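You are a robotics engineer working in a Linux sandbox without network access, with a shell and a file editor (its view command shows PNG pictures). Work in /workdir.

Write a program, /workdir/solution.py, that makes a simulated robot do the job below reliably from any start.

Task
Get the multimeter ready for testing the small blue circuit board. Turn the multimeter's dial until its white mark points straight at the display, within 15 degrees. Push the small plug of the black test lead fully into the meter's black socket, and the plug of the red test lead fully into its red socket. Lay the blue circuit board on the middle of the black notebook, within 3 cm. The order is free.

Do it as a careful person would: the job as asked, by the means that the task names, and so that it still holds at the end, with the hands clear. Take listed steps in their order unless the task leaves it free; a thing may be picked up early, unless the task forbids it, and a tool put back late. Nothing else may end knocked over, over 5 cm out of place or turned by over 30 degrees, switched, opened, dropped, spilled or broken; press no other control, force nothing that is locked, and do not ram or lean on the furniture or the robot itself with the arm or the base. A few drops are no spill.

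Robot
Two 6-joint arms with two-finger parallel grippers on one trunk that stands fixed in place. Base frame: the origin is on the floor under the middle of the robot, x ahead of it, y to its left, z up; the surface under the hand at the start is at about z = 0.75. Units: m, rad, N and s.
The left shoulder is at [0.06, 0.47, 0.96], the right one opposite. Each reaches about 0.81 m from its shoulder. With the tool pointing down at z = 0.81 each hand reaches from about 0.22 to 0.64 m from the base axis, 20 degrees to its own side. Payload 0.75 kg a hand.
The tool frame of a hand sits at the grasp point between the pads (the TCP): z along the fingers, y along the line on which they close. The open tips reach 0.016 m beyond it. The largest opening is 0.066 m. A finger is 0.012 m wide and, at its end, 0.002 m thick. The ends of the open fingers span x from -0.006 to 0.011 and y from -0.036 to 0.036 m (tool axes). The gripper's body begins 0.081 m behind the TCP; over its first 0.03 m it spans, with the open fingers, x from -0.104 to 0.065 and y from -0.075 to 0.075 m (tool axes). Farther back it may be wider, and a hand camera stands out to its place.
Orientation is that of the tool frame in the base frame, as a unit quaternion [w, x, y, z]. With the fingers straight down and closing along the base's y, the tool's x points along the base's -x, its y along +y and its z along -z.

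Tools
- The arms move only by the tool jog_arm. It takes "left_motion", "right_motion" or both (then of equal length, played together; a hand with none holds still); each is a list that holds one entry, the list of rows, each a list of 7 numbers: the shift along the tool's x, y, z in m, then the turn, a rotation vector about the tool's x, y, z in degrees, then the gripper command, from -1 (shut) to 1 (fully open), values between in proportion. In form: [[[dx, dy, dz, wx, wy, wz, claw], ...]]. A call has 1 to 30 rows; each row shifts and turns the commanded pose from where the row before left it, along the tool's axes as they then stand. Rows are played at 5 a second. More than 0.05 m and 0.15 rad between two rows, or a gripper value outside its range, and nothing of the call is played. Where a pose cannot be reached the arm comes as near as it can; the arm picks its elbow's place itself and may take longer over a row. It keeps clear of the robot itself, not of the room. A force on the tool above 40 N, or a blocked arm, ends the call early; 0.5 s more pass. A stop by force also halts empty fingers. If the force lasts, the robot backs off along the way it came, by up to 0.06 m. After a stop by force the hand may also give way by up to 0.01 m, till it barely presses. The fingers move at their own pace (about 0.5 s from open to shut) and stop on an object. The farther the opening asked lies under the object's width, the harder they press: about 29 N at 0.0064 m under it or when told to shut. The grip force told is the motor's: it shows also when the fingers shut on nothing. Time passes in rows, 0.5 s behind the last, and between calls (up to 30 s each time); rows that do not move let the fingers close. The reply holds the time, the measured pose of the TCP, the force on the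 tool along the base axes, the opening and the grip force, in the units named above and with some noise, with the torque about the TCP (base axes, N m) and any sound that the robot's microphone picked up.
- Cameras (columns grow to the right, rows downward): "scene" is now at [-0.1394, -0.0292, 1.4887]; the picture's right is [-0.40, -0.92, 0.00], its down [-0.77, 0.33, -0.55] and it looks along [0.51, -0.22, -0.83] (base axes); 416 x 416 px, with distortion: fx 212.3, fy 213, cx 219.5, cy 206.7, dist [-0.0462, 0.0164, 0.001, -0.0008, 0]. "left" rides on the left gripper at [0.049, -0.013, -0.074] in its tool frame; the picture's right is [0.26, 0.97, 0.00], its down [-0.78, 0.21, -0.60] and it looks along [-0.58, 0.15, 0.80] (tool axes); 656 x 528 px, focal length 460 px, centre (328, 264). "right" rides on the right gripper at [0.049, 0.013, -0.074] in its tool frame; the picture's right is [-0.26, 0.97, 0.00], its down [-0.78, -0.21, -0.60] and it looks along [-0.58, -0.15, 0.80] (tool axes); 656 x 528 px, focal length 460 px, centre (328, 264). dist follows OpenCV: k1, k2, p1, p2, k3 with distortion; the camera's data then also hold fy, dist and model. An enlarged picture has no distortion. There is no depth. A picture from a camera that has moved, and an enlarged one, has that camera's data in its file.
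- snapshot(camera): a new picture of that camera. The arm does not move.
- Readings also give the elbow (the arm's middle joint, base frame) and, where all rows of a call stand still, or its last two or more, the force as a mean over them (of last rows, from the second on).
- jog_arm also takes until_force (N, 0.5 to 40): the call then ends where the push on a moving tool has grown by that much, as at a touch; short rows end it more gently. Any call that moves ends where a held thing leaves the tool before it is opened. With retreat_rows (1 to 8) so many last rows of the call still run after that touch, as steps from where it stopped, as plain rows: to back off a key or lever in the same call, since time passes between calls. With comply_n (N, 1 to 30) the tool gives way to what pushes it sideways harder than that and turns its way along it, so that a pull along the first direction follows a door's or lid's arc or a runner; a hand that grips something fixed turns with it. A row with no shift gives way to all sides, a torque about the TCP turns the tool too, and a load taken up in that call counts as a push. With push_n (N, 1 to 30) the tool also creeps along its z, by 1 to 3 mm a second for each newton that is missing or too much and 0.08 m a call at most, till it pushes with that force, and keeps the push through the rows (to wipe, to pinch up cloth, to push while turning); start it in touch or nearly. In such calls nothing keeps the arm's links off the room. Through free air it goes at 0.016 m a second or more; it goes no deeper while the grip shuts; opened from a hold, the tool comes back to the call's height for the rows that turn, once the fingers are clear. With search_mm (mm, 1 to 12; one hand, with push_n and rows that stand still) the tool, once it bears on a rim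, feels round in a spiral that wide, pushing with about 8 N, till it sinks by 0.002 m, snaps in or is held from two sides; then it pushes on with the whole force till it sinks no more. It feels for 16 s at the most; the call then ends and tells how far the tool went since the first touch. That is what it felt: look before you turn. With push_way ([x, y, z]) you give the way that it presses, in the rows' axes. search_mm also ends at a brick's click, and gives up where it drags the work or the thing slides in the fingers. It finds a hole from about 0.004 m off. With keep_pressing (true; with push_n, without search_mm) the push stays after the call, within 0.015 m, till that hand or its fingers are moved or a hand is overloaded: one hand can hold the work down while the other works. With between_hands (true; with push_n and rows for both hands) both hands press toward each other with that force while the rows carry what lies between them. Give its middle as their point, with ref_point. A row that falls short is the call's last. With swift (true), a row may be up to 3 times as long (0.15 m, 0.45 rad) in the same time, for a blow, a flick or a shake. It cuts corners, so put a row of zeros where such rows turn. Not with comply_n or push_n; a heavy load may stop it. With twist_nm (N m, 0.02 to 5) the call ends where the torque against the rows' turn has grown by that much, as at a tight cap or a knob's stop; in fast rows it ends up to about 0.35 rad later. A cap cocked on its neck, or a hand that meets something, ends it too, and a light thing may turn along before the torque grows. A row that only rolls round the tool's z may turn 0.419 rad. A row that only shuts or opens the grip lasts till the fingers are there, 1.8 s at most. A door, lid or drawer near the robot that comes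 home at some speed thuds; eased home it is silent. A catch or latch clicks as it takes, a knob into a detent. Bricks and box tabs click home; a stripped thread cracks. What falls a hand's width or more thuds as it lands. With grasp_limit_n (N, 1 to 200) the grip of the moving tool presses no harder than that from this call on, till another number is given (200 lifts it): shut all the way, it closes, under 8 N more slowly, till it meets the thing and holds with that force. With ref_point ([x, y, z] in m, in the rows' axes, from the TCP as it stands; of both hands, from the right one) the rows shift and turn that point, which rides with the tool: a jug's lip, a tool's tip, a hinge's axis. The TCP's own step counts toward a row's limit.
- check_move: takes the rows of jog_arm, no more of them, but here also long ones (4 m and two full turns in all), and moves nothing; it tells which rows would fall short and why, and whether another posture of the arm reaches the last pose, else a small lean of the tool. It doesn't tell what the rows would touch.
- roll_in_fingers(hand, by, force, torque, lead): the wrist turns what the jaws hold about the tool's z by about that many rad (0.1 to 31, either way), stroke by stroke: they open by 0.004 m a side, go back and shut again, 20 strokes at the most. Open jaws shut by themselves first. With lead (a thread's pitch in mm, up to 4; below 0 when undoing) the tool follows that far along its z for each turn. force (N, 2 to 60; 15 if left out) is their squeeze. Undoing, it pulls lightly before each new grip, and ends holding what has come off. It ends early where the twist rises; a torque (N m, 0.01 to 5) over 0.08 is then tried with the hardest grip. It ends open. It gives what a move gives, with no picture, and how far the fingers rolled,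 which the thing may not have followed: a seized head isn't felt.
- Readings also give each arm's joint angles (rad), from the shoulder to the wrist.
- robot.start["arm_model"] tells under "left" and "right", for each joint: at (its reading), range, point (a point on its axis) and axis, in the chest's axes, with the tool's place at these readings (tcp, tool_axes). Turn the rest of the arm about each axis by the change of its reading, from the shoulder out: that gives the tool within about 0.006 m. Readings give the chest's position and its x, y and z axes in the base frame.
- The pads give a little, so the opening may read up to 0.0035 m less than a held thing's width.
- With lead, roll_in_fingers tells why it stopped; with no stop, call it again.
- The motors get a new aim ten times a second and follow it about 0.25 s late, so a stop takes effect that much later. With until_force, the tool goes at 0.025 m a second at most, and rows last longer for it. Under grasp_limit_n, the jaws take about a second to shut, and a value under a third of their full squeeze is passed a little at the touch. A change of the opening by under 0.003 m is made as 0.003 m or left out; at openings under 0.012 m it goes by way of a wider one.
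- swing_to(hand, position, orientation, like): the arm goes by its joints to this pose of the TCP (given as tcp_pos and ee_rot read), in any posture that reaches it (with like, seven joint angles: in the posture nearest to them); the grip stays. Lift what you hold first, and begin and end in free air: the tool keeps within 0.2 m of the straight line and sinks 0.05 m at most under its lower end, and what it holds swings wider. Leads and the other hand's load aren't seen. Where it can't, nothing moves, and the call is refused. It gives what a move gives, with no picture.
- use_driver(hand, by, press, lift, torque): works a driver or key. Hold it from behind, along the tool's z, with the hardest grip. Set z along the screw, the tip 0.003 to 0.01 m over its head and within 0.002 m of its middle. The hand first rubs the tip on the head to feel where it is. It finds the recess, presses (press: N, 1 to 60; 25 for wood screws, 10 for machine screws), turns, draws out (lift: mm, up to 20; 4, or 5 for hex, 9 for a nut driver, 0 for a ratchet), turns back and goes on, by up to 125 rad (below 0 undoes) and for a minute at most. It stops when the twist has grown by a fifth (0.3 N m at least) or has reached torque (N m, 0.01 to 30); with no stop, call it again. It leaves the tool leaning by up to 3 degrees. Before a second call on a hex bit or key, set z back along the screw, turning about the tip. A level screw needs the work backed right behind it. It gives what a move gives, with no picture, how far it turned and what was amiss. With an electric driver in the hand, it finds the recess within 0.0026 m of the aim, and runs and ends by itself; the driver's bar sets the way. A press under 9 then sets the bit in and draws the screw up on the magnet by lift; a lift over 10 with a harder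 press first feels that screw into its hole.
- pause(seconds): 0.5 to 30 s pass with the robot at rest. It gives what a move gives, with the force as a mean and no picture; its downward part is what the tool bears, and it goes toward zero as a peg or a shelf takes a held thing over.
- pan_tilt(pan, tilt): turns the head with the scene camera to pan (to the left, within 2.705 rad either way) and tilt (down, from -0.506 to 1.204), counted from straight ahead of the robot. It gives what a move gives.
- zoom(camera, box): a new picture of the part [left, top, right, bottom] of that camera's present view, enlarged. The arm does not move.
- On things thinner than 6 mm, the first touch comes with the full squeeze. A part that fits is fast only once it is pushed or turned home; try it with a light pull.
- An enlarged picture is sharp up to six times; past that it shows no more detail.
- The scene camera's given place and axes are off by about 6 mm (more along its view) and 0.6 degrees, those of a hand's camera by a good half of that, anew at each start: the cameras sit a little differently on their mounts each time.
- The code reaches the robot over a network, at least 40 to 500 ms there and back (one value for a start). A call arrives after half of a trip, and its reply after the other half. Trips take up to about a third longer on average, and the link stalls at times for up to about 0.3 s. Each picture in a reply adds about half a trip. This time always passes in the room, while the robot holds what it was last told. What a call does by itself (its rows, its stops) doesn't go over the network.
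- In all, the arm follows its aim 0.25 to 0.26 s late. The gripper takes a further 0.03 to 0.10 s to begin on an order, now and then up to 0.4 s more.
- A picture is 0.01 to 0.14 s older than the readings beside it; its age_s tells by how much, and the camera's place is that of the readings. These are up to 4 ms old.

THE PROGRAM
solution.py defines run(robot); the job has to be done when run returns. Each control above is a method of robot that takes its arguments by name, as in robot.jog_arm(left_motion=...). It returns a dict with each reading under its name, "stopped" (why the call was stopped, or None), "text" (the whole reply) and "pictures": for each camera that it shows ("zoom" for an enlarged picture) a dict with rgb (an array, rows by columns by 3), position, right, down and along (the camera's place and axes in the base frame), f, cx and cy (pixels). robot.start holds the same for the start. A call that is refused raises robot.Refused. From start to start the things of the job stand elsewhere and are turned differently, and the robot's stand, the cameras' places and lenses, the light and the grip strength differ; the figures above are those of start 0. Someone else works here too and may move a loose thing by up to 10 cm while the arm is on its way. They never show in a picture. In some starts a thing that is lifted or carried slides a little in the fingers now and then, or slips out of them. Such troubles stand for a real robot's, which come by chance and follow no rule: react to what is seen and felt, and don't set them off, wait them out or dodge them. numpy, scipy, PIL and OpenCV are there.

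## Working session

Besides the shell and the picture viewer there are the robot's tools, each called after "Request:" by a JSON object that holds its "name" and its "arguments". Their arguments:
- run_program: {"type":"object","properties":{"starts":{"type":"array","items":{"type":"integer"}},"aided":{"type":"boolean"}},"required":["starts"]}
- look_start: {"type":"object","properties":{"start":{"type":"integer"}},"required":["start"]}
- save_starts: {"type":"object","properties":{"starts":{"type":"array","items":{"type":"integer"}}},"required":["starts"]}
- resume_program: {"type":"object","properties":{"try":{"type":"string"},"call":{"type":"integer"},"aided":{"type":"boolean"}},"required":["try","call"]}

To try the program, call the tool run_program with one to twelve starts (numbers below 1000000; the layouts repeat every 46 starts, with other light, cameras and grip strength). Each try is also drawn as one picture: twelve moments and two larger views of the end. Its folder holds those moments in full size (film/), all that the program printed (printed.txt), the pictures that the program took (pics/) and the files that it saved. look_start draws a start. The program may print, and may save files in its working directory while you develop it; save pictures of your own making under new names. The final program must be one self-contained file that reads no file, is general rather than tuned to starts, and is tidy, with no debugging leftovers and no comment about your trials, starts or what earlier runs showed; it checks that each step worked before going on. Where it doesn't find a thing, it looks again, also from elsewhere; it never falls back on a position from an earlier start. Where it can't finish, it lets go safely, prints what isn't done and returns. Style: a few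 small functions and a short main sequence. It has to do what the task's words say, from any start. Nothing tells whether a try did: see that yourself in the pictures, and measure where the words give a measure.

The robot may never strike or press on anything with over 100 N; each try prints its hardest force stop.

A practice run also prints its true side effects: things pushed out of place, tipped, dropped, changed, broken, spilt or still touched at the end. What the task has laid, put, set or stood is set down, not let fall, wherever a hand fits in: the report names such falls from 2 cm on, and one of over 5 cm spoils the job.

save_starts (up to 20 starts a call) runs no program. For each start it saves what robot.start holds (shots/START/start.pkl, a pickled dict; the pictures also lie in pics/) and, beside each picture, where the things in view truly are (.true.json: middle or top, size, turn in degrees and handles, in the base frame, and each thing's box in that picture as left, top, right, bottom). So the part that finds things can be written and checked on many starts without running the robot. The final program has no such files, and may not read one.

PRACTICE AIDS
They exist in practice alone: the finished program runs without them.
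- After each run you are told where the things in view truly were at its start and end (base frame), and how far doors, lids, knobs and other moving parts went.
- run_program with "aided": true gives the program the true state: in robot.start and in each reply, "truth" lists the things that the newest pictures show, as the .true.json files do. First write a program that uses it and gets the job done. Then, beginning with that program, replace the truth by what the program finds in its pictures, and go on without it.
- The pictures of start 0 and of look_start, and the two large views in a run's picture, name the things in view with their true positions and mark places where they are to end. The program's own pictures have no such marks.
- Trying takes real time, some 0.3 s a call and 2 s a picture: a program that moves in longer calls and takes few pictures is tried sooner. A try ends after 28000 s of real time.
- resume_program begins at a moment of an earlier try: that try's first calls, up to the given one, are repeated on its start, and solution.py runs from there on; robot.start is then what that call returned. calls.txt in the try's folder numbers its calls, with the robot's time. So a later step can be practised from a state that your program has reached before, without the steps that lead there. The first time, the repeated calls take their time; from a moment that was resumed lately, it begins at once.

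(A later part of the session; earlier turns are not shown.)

Request:
{"name": "run_program", "arguments": {"starts": [108,99,100,102,105,111,112,113], "aided": true}}

```text
start 108: the program ran to its end; ended at 410 s after 206 calls; force stops 0; side effects: none; picture: runs/073_start108/film.png
truly, at the start (base frame, m): range dial middle [0.456, 0.066, 0.78], turned to 45.0 degrees (shut 0.0, open 270.0); multimeter middle [0.457, 0.07, 0.763], turned -21.0 degrees; test lead plug middle [0.36, 0.056, 0.757], turned 179.0 degrees; salvaged circuit board middle [0.448, -0.077, 0.754], turned 137.0 degrees; notebook middle [0.632, -0.077, 0.756], turned -1.0 degrees; test probe middle [0.391, -0.21, 0.756], turned -90.0 degrees; spare circuit board middle [0.47, -0.19, 0.754], turned -90.0 degrees; test lead middle [0.413, 0.198, 0.759]; ruler middle [0.526, -0.31, 0.751], turned -90.0 degrees; steel parts dish middle [0.4, -0.43, 0.771], turned -90.0 degrees; test probe middle [0.452, 0.24, 0.755], turned -90.0 degrees; glass fuse middle [0.592, -0.253, 0.757], turned -98.0 degrees; test lead middle [0.272, -0.046, 0.681]; power resistor middle [0.586, -0.358, 0.758], turned -84.0 degrees; blown fuse middle [0.632, -0.254, 0.757], turned -88.0 degrees; small battery middle [0.579, 0.188, 0.759], turned -78.0 degrees
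truly, at the end (base frame, m): range dial middle [0.455, 0.068, 0.78], turned to 135.0 degrees (shut 0.0, open 270.0); test lead plug middle [0.448, 0.014, 0.784], turned 57.0 degrees; multimeter middle [0.456, 0.072, 0.763], turned -20.0 degrees; test lead plug middle [0.454, 0.037, 0.784], turned -69.0 degrees; salvaged circuit board middle [0.626, -0.079, 0.767], turned 124.0 degrees; notebook middle [0.632, -0.077, 0.756], turned -1.0 degrees; steel parts dish middle [0.4, -0.43, 0.771], turned -90.0 degrees; test probe middle [0.392, -0.21, 0.755], turned -89.0 degrees; test lead middle [0.429, 0.208, 0.763]; test probe middle [0.452, 0.24, 0.755], turned -90.0 degrees; spare circuit board middle [0.47, -0.19, 0.754], turned -90.0 degrees; ruler middle [0.526, -0.31, 0.751], turned -90.0 degrees; small battery middle [0.561, 0.246, 0.759], turned -87.0 degrees; test lead middle [0.298, -0.042, 0.715]; glass fuse middle [0.592, -0.253, 0.757], turned -98.0 degrees; small battery middle [0.595, 0.245, 0.759], turned -91.0 degrees
truly, parts that move: range dial turns from 0 (shut) to 270 (open) degrees: 45 at the start, 44.1 to 135.2 on the way, 135 at the end
All done.
PLAN red 0.95 left flip 180 tilt 22 swing 45
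PUSH left 0.073 22 True
PLAN black 0.77 right flip 180 tilt 32 swing -15
PUSH right 0.072 22 True

start 99: the program ran to its end; ended at 445 s after 234 calls; force stops 0; side effects: none; picture: runs/073_start99/film.png
truly, at the start (base frame, m): range dial middle [0.364, -0.011, 0.78], turned to 45.0 degrees (shut 0.0, open 270.0); multimeter middle [0.36, -0.011, 0.763], turned 96.0 degrees; test lead plug middle [0.277, 0.172, 0.757], turned 91.0 degrees; salvaged circuit board middle [0.307, -0.092, 0.754], turned -103.0 degrees; notebook middle [0.561, -0.112, 0.756], turned 84.0 degrees; spare circuit board middle [0.37, -0.19, 0.754], turned -90.0 degrees; test probe middle [0.292, -0.21, 0.755], turned -89.0 degrees; glass fuse middle [0.492, -0.253, 0.757], turned -98.0 degrees; ruler middle [0.426, -0.31, 0.751], turned -90.0 degrees; blown fuse middle [0.532, -0.254, 0.757], turned -88.0 degrees; power resistor middle [0.486, -0.358, 0.758], turned -84.0 degrees; glass fuse middle [0.572, -0.255, 0.757], turned -78.0 degrees; parts tray middle [0.535, -0.32, 0.758], turned -92.0 degrees; power resistor middle [0.53, -0.36, 0.758], turned -89.0 degrees; test lead middle [0.297, 0.233, 0.754]; steel parts dish middle [0.3, -0.43, 0.771], turned -90.0 degrees
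truly, at the end (base frame, m): range dial middle [0.377, -0.003, 0.78], turned to 135.0 degrees (shut 0.0, open 270.0); test lead plug middle [0.423, 0.012, 0.784], turned 95.0 degrees; multimeter middle [0.373, -0.003, 0.763], turned 98.0 degrees; test lead plug middle [0.404, 0.019, 0.784], turned -37.0 degrees; salvaged circuit board middle [0.557, -0.108, 0.767], turned -145.0 degrees; notebook middle [0.561, -0.112, 0.756], turned 84.0 degrees; steel parts dish middle [0.3, -0.43, 0.771], turned -90.0 degrees; test probe middle [0.35, 0.24, 0.756], turned -90.0 degrees; test probe middle [0.292, -0.21, 0.755], turned -89.0 degrees; test lead middle [0.333, 0.211, 0.759]; spare circuit board middle [0.37, -0.19, 0.754], turned -90.0 degrees; ruler middle [0.426, -0.31, 0.751], turned -90.0 degrees; glass fuse middle [0.492, -0.253, 0.757], turned -98.0 degrees; small battery middle [0.479, 0.188, 0.759], turned -78.0 degrees; power resistor middle [0.53, -0.36, 0.758], turned -89.0 degrees; battery tray middle [0.51, 0.22, 0.758], turned -88.0 degrees
truly, parts that move: range dial turns from 0 (shut) to 270 (open) degrees: 45 at the start, 45 to 135 on the way, 135 at the end
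All done.
PLAN black 2.94 left flip 180 tilt -10 swing -90
PUSH left 0.036 6 True
PLAN red 0.99 left flip 0 tilt -22 swing -15
PUSH left 0.069 22 False
PUSH left 0.087 14 True

start 100: the program ran to its end; ended at 398 s after 209 calls; force stops 0; side effects: none; picture: runs/073_start100/film.png
truly, at the start (base frame, m): range dial middle [0.352, 0.066, 0.78], turned to 45.0 degrees (shut 0.0, open 270.0); test lead plug middle [0.384, -0.009, 0.757], turned 13.0 degrees; multimeter middle [0.348, 0.067, 0.763], turned 82.0 degrees; salvaged circuit board middle [0.291, -0.024, 0.754], turned -119.0 degrees; notebook middle [0.574, 0.005, 0.756], turned 92.0 degrees; test probe middle [0.398, 0.29, 0.755], turned -90.0 degrees; test probe middle [0.342, -0.16, 0.755], turned -89.0 degrees; test lead middle [0.291, 0.249, 0.741]; spare circuit board middle [0.42, -0.14, 0.754], turned -90.0 degrees; small battery middle [0.529, 0.238, 0.759], turned -78.0 degrees; test lead middle [0.26, 0.084, 0.752]; small battery middle [0.511, 0.296, 0.759], turned -87.0 degrees; case screw middle [0.552, 0.157, 0.756], turned 50.0 degrees; case screw middle [0.566, 0.147, 0.756], turned -50.0 degrees; small battery middle [0.545, 0.295, 0.759], turned -91.0 degrees; small battery middle [0.574, 0.239, 0.759], turned -98.0 degrees
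truly, at the end (base frame, m): range dial middle [0.349, 0.07, 0.78], turned to 135.0 degrees (shut 0.0, open 270.0); test lead plug middle [0.401, 0.074, 0.784], turned 115.0 degrees; multimeter middle [0.345, 0.07, 0.763], turned 84.0 degrees; test lead plug middle [0.379, 0.081, 0.784], turned -7.0 degrees; salvaged circuit board middle [0.568, 0.016, 0.767], turned -45.0 degrees; notebook middle [0.574, 0.005, 0.756], turned 92.0 degrees; steel parts dish middle [0.35, -0.38, 0.771], turned -90.0 degrees; test lead middle [0.318, 0.229, 0.757]; test probe middle [0.398, 0.29, 0.755], turned -90.0 degrees; test probe middle [0.338, -0.142, 0.755], turned -100.0 degrees; ruler middle [0.476, -0.26, 0.751], turned -90.0 degrees; test lead middle [0.315, 0.078, 0.769]; spare circuit board middle [0.42, -0.14, 0.754], turned -90.0 degrees; small battery middle [0.511, 0.296, 0.759], turned -87.0 degrees; power resistor middle [0.536, -0.308, 0.758], turned -84.0 degrees; small battery middle [0.529, 0.238, 0.759], turned -78.0 degrees
truly, parts that move: range dial turns from 0 (shut) to 270 (open) degrees: 45 at the start, 44.5 to 135 on the way, 135 at the end
All done.
PLAN black 1.15 left flip 0 tilt 12 swing -60
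PUSH left 0.111 14 True
PLAN red 0.27 left flip 0 tilt 2 swing 0
PUSH left 0.073 22 True

start 102: the program ran to its end; ended at 500 s after 234 calls; force stops 0; side effects: none; picture: runs/073_start102/film.png
truly, at the start (base frame, m): range dial middle [0.432, -0.008, 0.78], turned to 45.0 degrees (shut 0.0, open 270.0); multimeter middle [0.428, -0.008, 0.763], turned 91.0 degrees; salvaged circuit board middle [0.356, -0.157, 0.754], turned -37.0 degrees; notebook middle [0.647, -0.083, 0.756], turned -91.0 degrees; test lead middle [0.315, 0.203, 0.754]; test probe middle [0.398, 0.19, 0.755], turned -90.0 degrees; test probe middle [0.342, -0.26, 0.755], turned -89.0 degrees; test lead middle [0.248, 0.033, 0.73]; small battery middle [0.511, 0.196, 0.759], turned -87.0 degrees; spare circuit board middle [0.42, -0.24, 0.754], turned -90.0 degrees; small battery middle [0.529, 0.138, 0.759], turned -78.0 degrees; small battery middle [0.545, 0.195, 0.759], turned -91.0 degrees; battery tray middle [0.56, 0.17, 0.758], turned -88.0 degrees; case screw middle [0.552, 0.057, 0.756], turned 50.0 degrees; small battery middle [0.574, 0.139, 0.759], turned -98.0 degrees; small battery middle [0.579, 0.195, 0.759], turned -95.0 degrees
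truly, at the end (base frame, m): range dial middle [0.426, -0.01, 0.78], turned to 135.0 degrees (shut 0.0, open 270.0); test lead plug middle [0.474, 0.011, 0.784], turned -91.0 degrees; multimeter middle [0.422, -0.01, 0.763], turned 90.0 degrees; test lead plug middle [0.454, 0.003, 0.784], turned 14.0 degrees; salvaged circuit board middle [0.644, -0.081, 0.767], turned -56.0 degrees; notebook middle [0.644, -0.085, 0.756], turned -91.0 degrees; test probe middle [0.341, -0.26, 0.755], turned -87.0 degrees; steel parts dish middle [0.35, -0.48, 0.771], turned -90.0 degrees; test lead middle [0.37, 0.169, 0.759]; test probe middle [0.398, 0.19, 0.755], turned -90.0 degrees; spare circuit board middle [0.42, -0.24, 0.754], turned -90.0 degrees; ruler middle [0.476, -0.36, 0.751], turned -90.0 degrees; small battery middle [0.511, 0.196, 0.759], turned -87.0 degrees; glass fuse middle [0.542, -0.303, 0.757], turned -98.0 degrees; power resistor middle [0.536, -0.408, 0.758], turned -84.0 degrees; small battery middle [0.545, 0.195, 0.759], turned -91.0 degrees
truly, parts that move: range dial turns from 0 (shut) to 270 (open) degrees: 45 at the start, 45 to 135 on the way, 135 at the end
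All done.
PLAN black 1.97 left flip 180 tilt 22 swing 90
PUSH left 0.027 18 True
PLAN red 0.0 left flip 0 tilt 12 swing None
STOPOVER
PLAN red 1.01 right flip 180 tilt 32 swing 15
PUSH right 0.051 14 True

start 105: the program ran to its end; ended at 402 s after 200 calls; force stops 0; side effects: none; picture: runs/073_start105/film.png
truly, at the start (base frame, m): range dial middle [0.417, -0.006, 0.78], turned to 45.0 degrees (shut 0.0, open 270.0); multimeter middle [0.416, -0.002, 0.763], turned 12.0 degrees; test lead plug middle [0.34, 0.116, 0.757], turned -165.0 degrees; salvaged circuit board middle [0.401, -0.131, 0.754], turned 86.0 degrees; notebook middle [0.626, -0.076, 0.756], turned 14.0 degrees; test probe middle [0.34, -0.21, 0.756], turned -90.0 degrees; spare circuit board middle [0.42, -0.19, 0.754], turned -90.0 degrees; ruler middle [0.476, -0.31, 0.751], turned -90.0 degrees; glass fuse middle [0.542, -0.253, 0.757], turned -98.0 degrees; test probe middle [0.398, 0.24, 0.755], turned -90.0 degrees; test lead middle [0.222, -0.036, 0.68]; test lead middle [0.417, 0.245, 0.753]; steel parts dish middle [0.35, -0.43, 0.771], turned -90.0 degrees; blown fuse middle [0.582, -0.254, 0.757], turned -88.0 degrees; small battery middle [0.529, 0.188, 0.759], turned -78.0 degrees; case screw middle [0.552, 0.107, 0.756], turned 50.0 degrees
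truly, at the end (base frame, m): range dial middle [0.409, -0.012, 0.78], turned to 135.0 degrees (shut 0.0, open 270.0); test lead plug middle [0.428, -0.06, 0.784], turned 43.0 degrees; multimeter middle [0.408, -0.008, 0.763], turned 12.0 degrees; test lead plug middle [0.427, -0.037, 0.784], turned -63.0 degrees; salvaged circuit board middle [0.621, -0.077, 0.767], turned 38.0 degrees; notebook middle [0.622, -0.079, 0.756], turned 15.0 degrees; steel parts dish middle [0.35, -0.43, 0.771], turned -90.0 degrees; test probe middle [0.339, -0.209, 0.756], turned -85.0 degrees; test probe middle [0.398, 0.24, 0.755], turned -90.0 degrees; test lead middle [0.422, 0.229, 0.756]; spare circuit board middle [0.42, -0.19, 0.754], turned -90.0 degrees; ruler middle [0.476, -0.31, 0.751], turned -90.0 degrees; small battery middle [0.511, 0.246, 0.759], turned -87.0 degrees; power resistor middle [0.536, -0.358, 0.758], turned -84.0 degrees; test lead middle [0.248, -0.06, 0.718]; glass fuse middle [0.542, -0.253, 0.757], turned -98.0 degrees
truly, parts that move: range dial turns from 0 (shut) to 270 (open) degrees: 45 at the start, 44.1 to 135 on the way, 135 at the end
All done.
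PLAN black 1.03 right flip 0 tilt -10 swing -60
PUSH right 0.066 14 True
PLAN red 0.85 left flip 180 tilt 32 swing 15
PUSH left 0.071 6 True

start 111: the program ran to its end; ended at 424 s after 218 calls; force stops 0; side effects: none; picture: runs/073_start111/film.png
truly, at the start (base frame, m): range dial middle [0.36, 0.087, 0.78], turned to 45.0 degrees (shut 0.0, open 270.0); multimeter middle [0.359, 0.083, 0.763], turned 161.0 degrees; test lead plug middle [0.383, 0.191, 0.757], turned 154.0 degrees; salvaged circuit board middle [0.358, -0.103, 0.754], turned 160.0 degrees; notebook middle [0.593, -0.118, 0.756], turned -86.0 degrees; spare circuit board middle [0.37, -0.19, 0.754], turned -90.0 degrees; test probe middle [0.291, -0.21, 0.756], turned -90.0 degrees; glass fuse middle [0.492, -0.253, 0.757], turned -98.0 degrees; ruler middle [0.426, -0.31, 0.751], turned -90.0 degrees; blown fuse middle [0.532, -0.254, 0.757], turned -88.0 degrees; test probe middle [0.348, 0.24, 0.755], turned -90.0 degrees; test lead middle [0.369, 0.25, 0.757]; test lead middle [0.171, -0.083, 0.676]; glass fuse middle [0.572, -0.255, 0.757], turned -78.0 degrees; parts tray middle [0.535, -0.32, 0.758], turned -92.0 degrees; case screw middle [0.516, 0.097, 0.756], turned -50.0 degrees
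truly, at the end (base frame, m): range dial middle [0.359, 0.088, 0.78], turned to 134.9 degrees (shut 0.0, open 270.0); test lead plug middle [0.36, 0.144, 0.784], turned -91.0 degrees; multimeter middle [0.358, 0.085, 0.763], turned 163.0 degrees; test lead plug middle [0.361, 0.122, 0.784], turned 148.0 degrees; salvaged circuit board middle [0.595, -0.122, 0.767], turned 123.0 degrees; notebook middle [0.593, -0.118, 0.756], turned -86.0 degrees; steel parts dish middle [0.3, -0.43, 0.771], turned -90.0 degrees; test probe middle [0.348, 0.24, 0.755], turned -90.0 degrees; test probe middle [0.291, -0.21, 0.756], turned -90.0 degrees; test lead middle [0.37, 0.232, 0.761]; spare circuit board middle [0.37, -0.19, 0.754], turned -90.0 degrees; ruler middle [0.426, -0.31, 0.751], turned -90.0 degrees; computer power button middle [0.455, 0.547, 1.121], slid to -0.0 (shut 0.0, open 0.002); small battery middle [0.461, 0.246, 0.759], turned -87.0 degrees; glass fuse middle [0.492, -0.253, 0.757], turned -98.0 degrees; small battery middle [0.495, 0.245, 0.759], turned -91.0 degrees
truly, parts that move: range dial turns from 0 (shut) to 270 (open) degrees: 45 at the start, 43.3 to 134.9 on the way, 134.9 at the end; computer power button slides from 0 (shut) to 2 (open) mm: -0 at the start, -0 to -0 on the way, -0 at the end
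All done.
PLAN red 0.52 left flip 0 tilt 12 swing 75
PUSH left 0.173 10 True
PLAN black 0.0 right flip 0 tilt 12 swing None
STOPOVER
PLAN black 2.31 left flip 180 tilt 22 swing 15
PUSH left 0.198 10 True

start 112: the program ran to its end; ended at 421 s after 200 calls; force stops 0; side effects: none; picture: runs/073_start112/film.png
truly, at the start (base frame, m): range dial middle [0.276, 0.112, 0.78], turned to 45.0 degrees (shut 0.0, open 270.0); test lead plug middle [0.375, -0.009, 0.758], turned 84.0 degrees; multimeter middle [0.277, 0.108, 0.763], turned -159.0 degrees; test lead plug middle [0.338, -0.018, 0.757], turned 131.0 degrees; salvaged circuit board middle [0.362, -0.249, 0.754], turned -135.0 degrees; notebook middle [0.594, -0.07, 0.756], turned -169.0 degrees; test lead middle [0.377, 0.138, 0.752]; test lead middle [0.252, 0.053, 0.752]; test probe middle [0.349, 0.24, 0.756], turned -90.0 degrees; spare circuit board middle [0.37, -0.19, 0.754], turned -90.0 degrees; test probe middle [0.292, -0.21, 0.755], turned -90.0 degrees; small battery middle [0.479, 0.188, 0.759], turned -78.0 degrees; small battery middle [0.461, 0.246, 0.759], turned -87.0 degrees; case screw middle [0.502, 0.107, 0.756], turned 50.0 degrees; ruler middle [0.426, -0.31, 0.751], turned -90.0 degrees; case screw middle [0.516, 0.097, 0.756], turned -50.0 degrees
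truly, at the end (base frame, m): range dial middle [0.278, 0.115, 0.78], turned to 135.0 degrees (shut 0.0, open 270.0); test lead plug middle [0.252, 0.156, 0.784], turned -158.0 degrees; multimeter middle [0.279, 0.111, 0.763], turned -158.0 degrees; test lead plug middle [0.254, 0.136, 0.784], turned 112.0 degrees; salvaged circuit board middle [0.582, -0.064, 0.767], turned -52.0 degrees; notebook middle [0.594, -0.07, 0.756], turned -169.0 degrees; steel parts dish middle [0.3, -0.43, 0.771], turned -90.0 degrees; test probe middle [0.349, 0.24, 0.756], turned -90.0 degrees; test probe middle [0.292, -0.21, 0.755], turned -90.0 degrees; spare circuit board middle [0.37, -0.19, 0.754], turned -90.0 degrees; ruler middle [0.426, -0.31, 0.751], turned -90.0 degrees; test lead middle [0.35, 0.163, 0.756]; power resistor middle [0.486, -0.358, 0.758], turned -84.0 degrees; test lead middle [0.244, 0.077, 0.757]; glass fuse middle [0.492, -0.253, 0.757], turned -98.0 degrees; small battery middle [0.495, 0.245, 0.759], turned -91.0 degrees
truly, parts that move: range dial turns from 0 (shut) to 270 (open) degrees: 45 at the start, 44.5 to 135.1 on the way, 135 at the end
All done.
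PLAN red 0.02 left flip 0 tilt 12 swing 0
PUSH left 0.244 10 True
PLAN black 1.91 left flip 0 tilt 12 swing -90
PUSH left 0.228 18 True

start 113: the program ran to its end; ended at 388 s after 219 calls; force stops 0; side effects: none; picture: runs/073_start113/film.png
truly, at the start (base frame, m): range dial middle [0.417, 0.073, 0.78], turned to 45.0 degrees (shut 0.0, open 270.0); test lead plug middle [0.295, -0.082, 0.757], turned 18.0 degrees; multimeter middle [0.42, 0.075, 0.763], turned -56.0 degrees; salvaged circuit board middle [0.389, -0.053, 0.754], turned 73.0 degrees; notebook middle [0.591, -0.012, 0.756], turned -5.0 degrees; test probe middle [0.398, 0.29, 0.755], turned -90.0 degrees; small battery middle [0.529, 0.238, 0.759], turned -78.0 degrees; test lead middle [0.268, 0.059, 0.753]; case screw middle [0.552, 0.158, 0.756], turned 50.0 degrees; small battery middle [0.511, 0.296, 0.759], turned -87.0 degrees; test lead middle [0.29, 0.294, 0.737]; case screw middle [0.566, 0.147, 0.756], turned -50.0 degrees; small battery middle [0.545, 0.295, 0.759], turned -91.0 degrees; case screw middle [0.579, 0.156, 0.756], turned 5.0 degrees; screw tray middle [0.575, 0.15, 0.756], turned -94.0 degrees; small battery middle [0.574, 0.239, 0.759], turned -98.0 degrees
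truly, at the end (base frame, m): range dial middle [0.413, 0.069, 0.78], turned to 135.0 degrees (shut 0.0, open 270.0); test lead plug middle [0.377, 0.036, 0.784], turned -58.0 degrees; multimeter middle [0.416, 0.071, 0.763], turned -57.0 degrees; test lead plug middle [0.397, 0.042, 0.784], turned -148.0 degrees; salvaged circuit board middle [0.587, -0.013, 0.767], turned 39.0 degrees; notebook middle [0.591, -0.012, 0.756], turned -5.0 degrees; steel parts dish middle [0.35, -0.38, 0.771], turned -90.0 degrees; test lead middle [0.337, 0.26, 0.757]; test probe middle [0.398, 0.29, 0.755], turned -90.0 degrees; test probe middle [0.339, -0.16, 0.756], turned -84.0 degrees; ruler middle [0.476, -0.26, 0.751], turned -90.0 degrees; test lead middle [0.282, 0.071, 0.755]; spare circuit board middle [0.42, -0.14, 0.754], turned -90.0 degrees; small battery middle [0.511, 0.296, 0.759], turned -87.0 degrees; power resistor middle [0.536, -0.308, 0.758], turned -84.0 degrees; small battery middle [0.529, 0.238, 0.759], turned -78.0 degrees
truly, parts that move: range dial turns from 0 (shut) to 270 (open) degrees: 45 at the start, 44.5 to 135.4 on the way, 135 at the end
All done.
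PLAN black 2.5 right flip 0 tilt 32 swing -90
PUSH right 0.032 6 True
PLAN red 0.0 left flip 0 tilt 12 swing None
STOPOVER
PLAN red 1.5 left flip 180 tilt 12 swing 0
PUSH left 0.038 6 True
```

```bash
cd /workdir; grep -c TROUBLE runs/073*/log.txt; grep -h "TROUBLE\|BUG" runs/073*/log.txt | cut -c1-150; cp -r dev dev_073
```

```text
runs/073_start100/log.txt:0
runs/073_start102/log.txt:0
runs/073_start105/log.txt:0
runs/073_start108/log.txt:0
runs/073_start111/log.txt:0
runs/073_start112/log.txt:0
runs/073_start113/log.txt:0
runs/073_start99/log.txt:0
```

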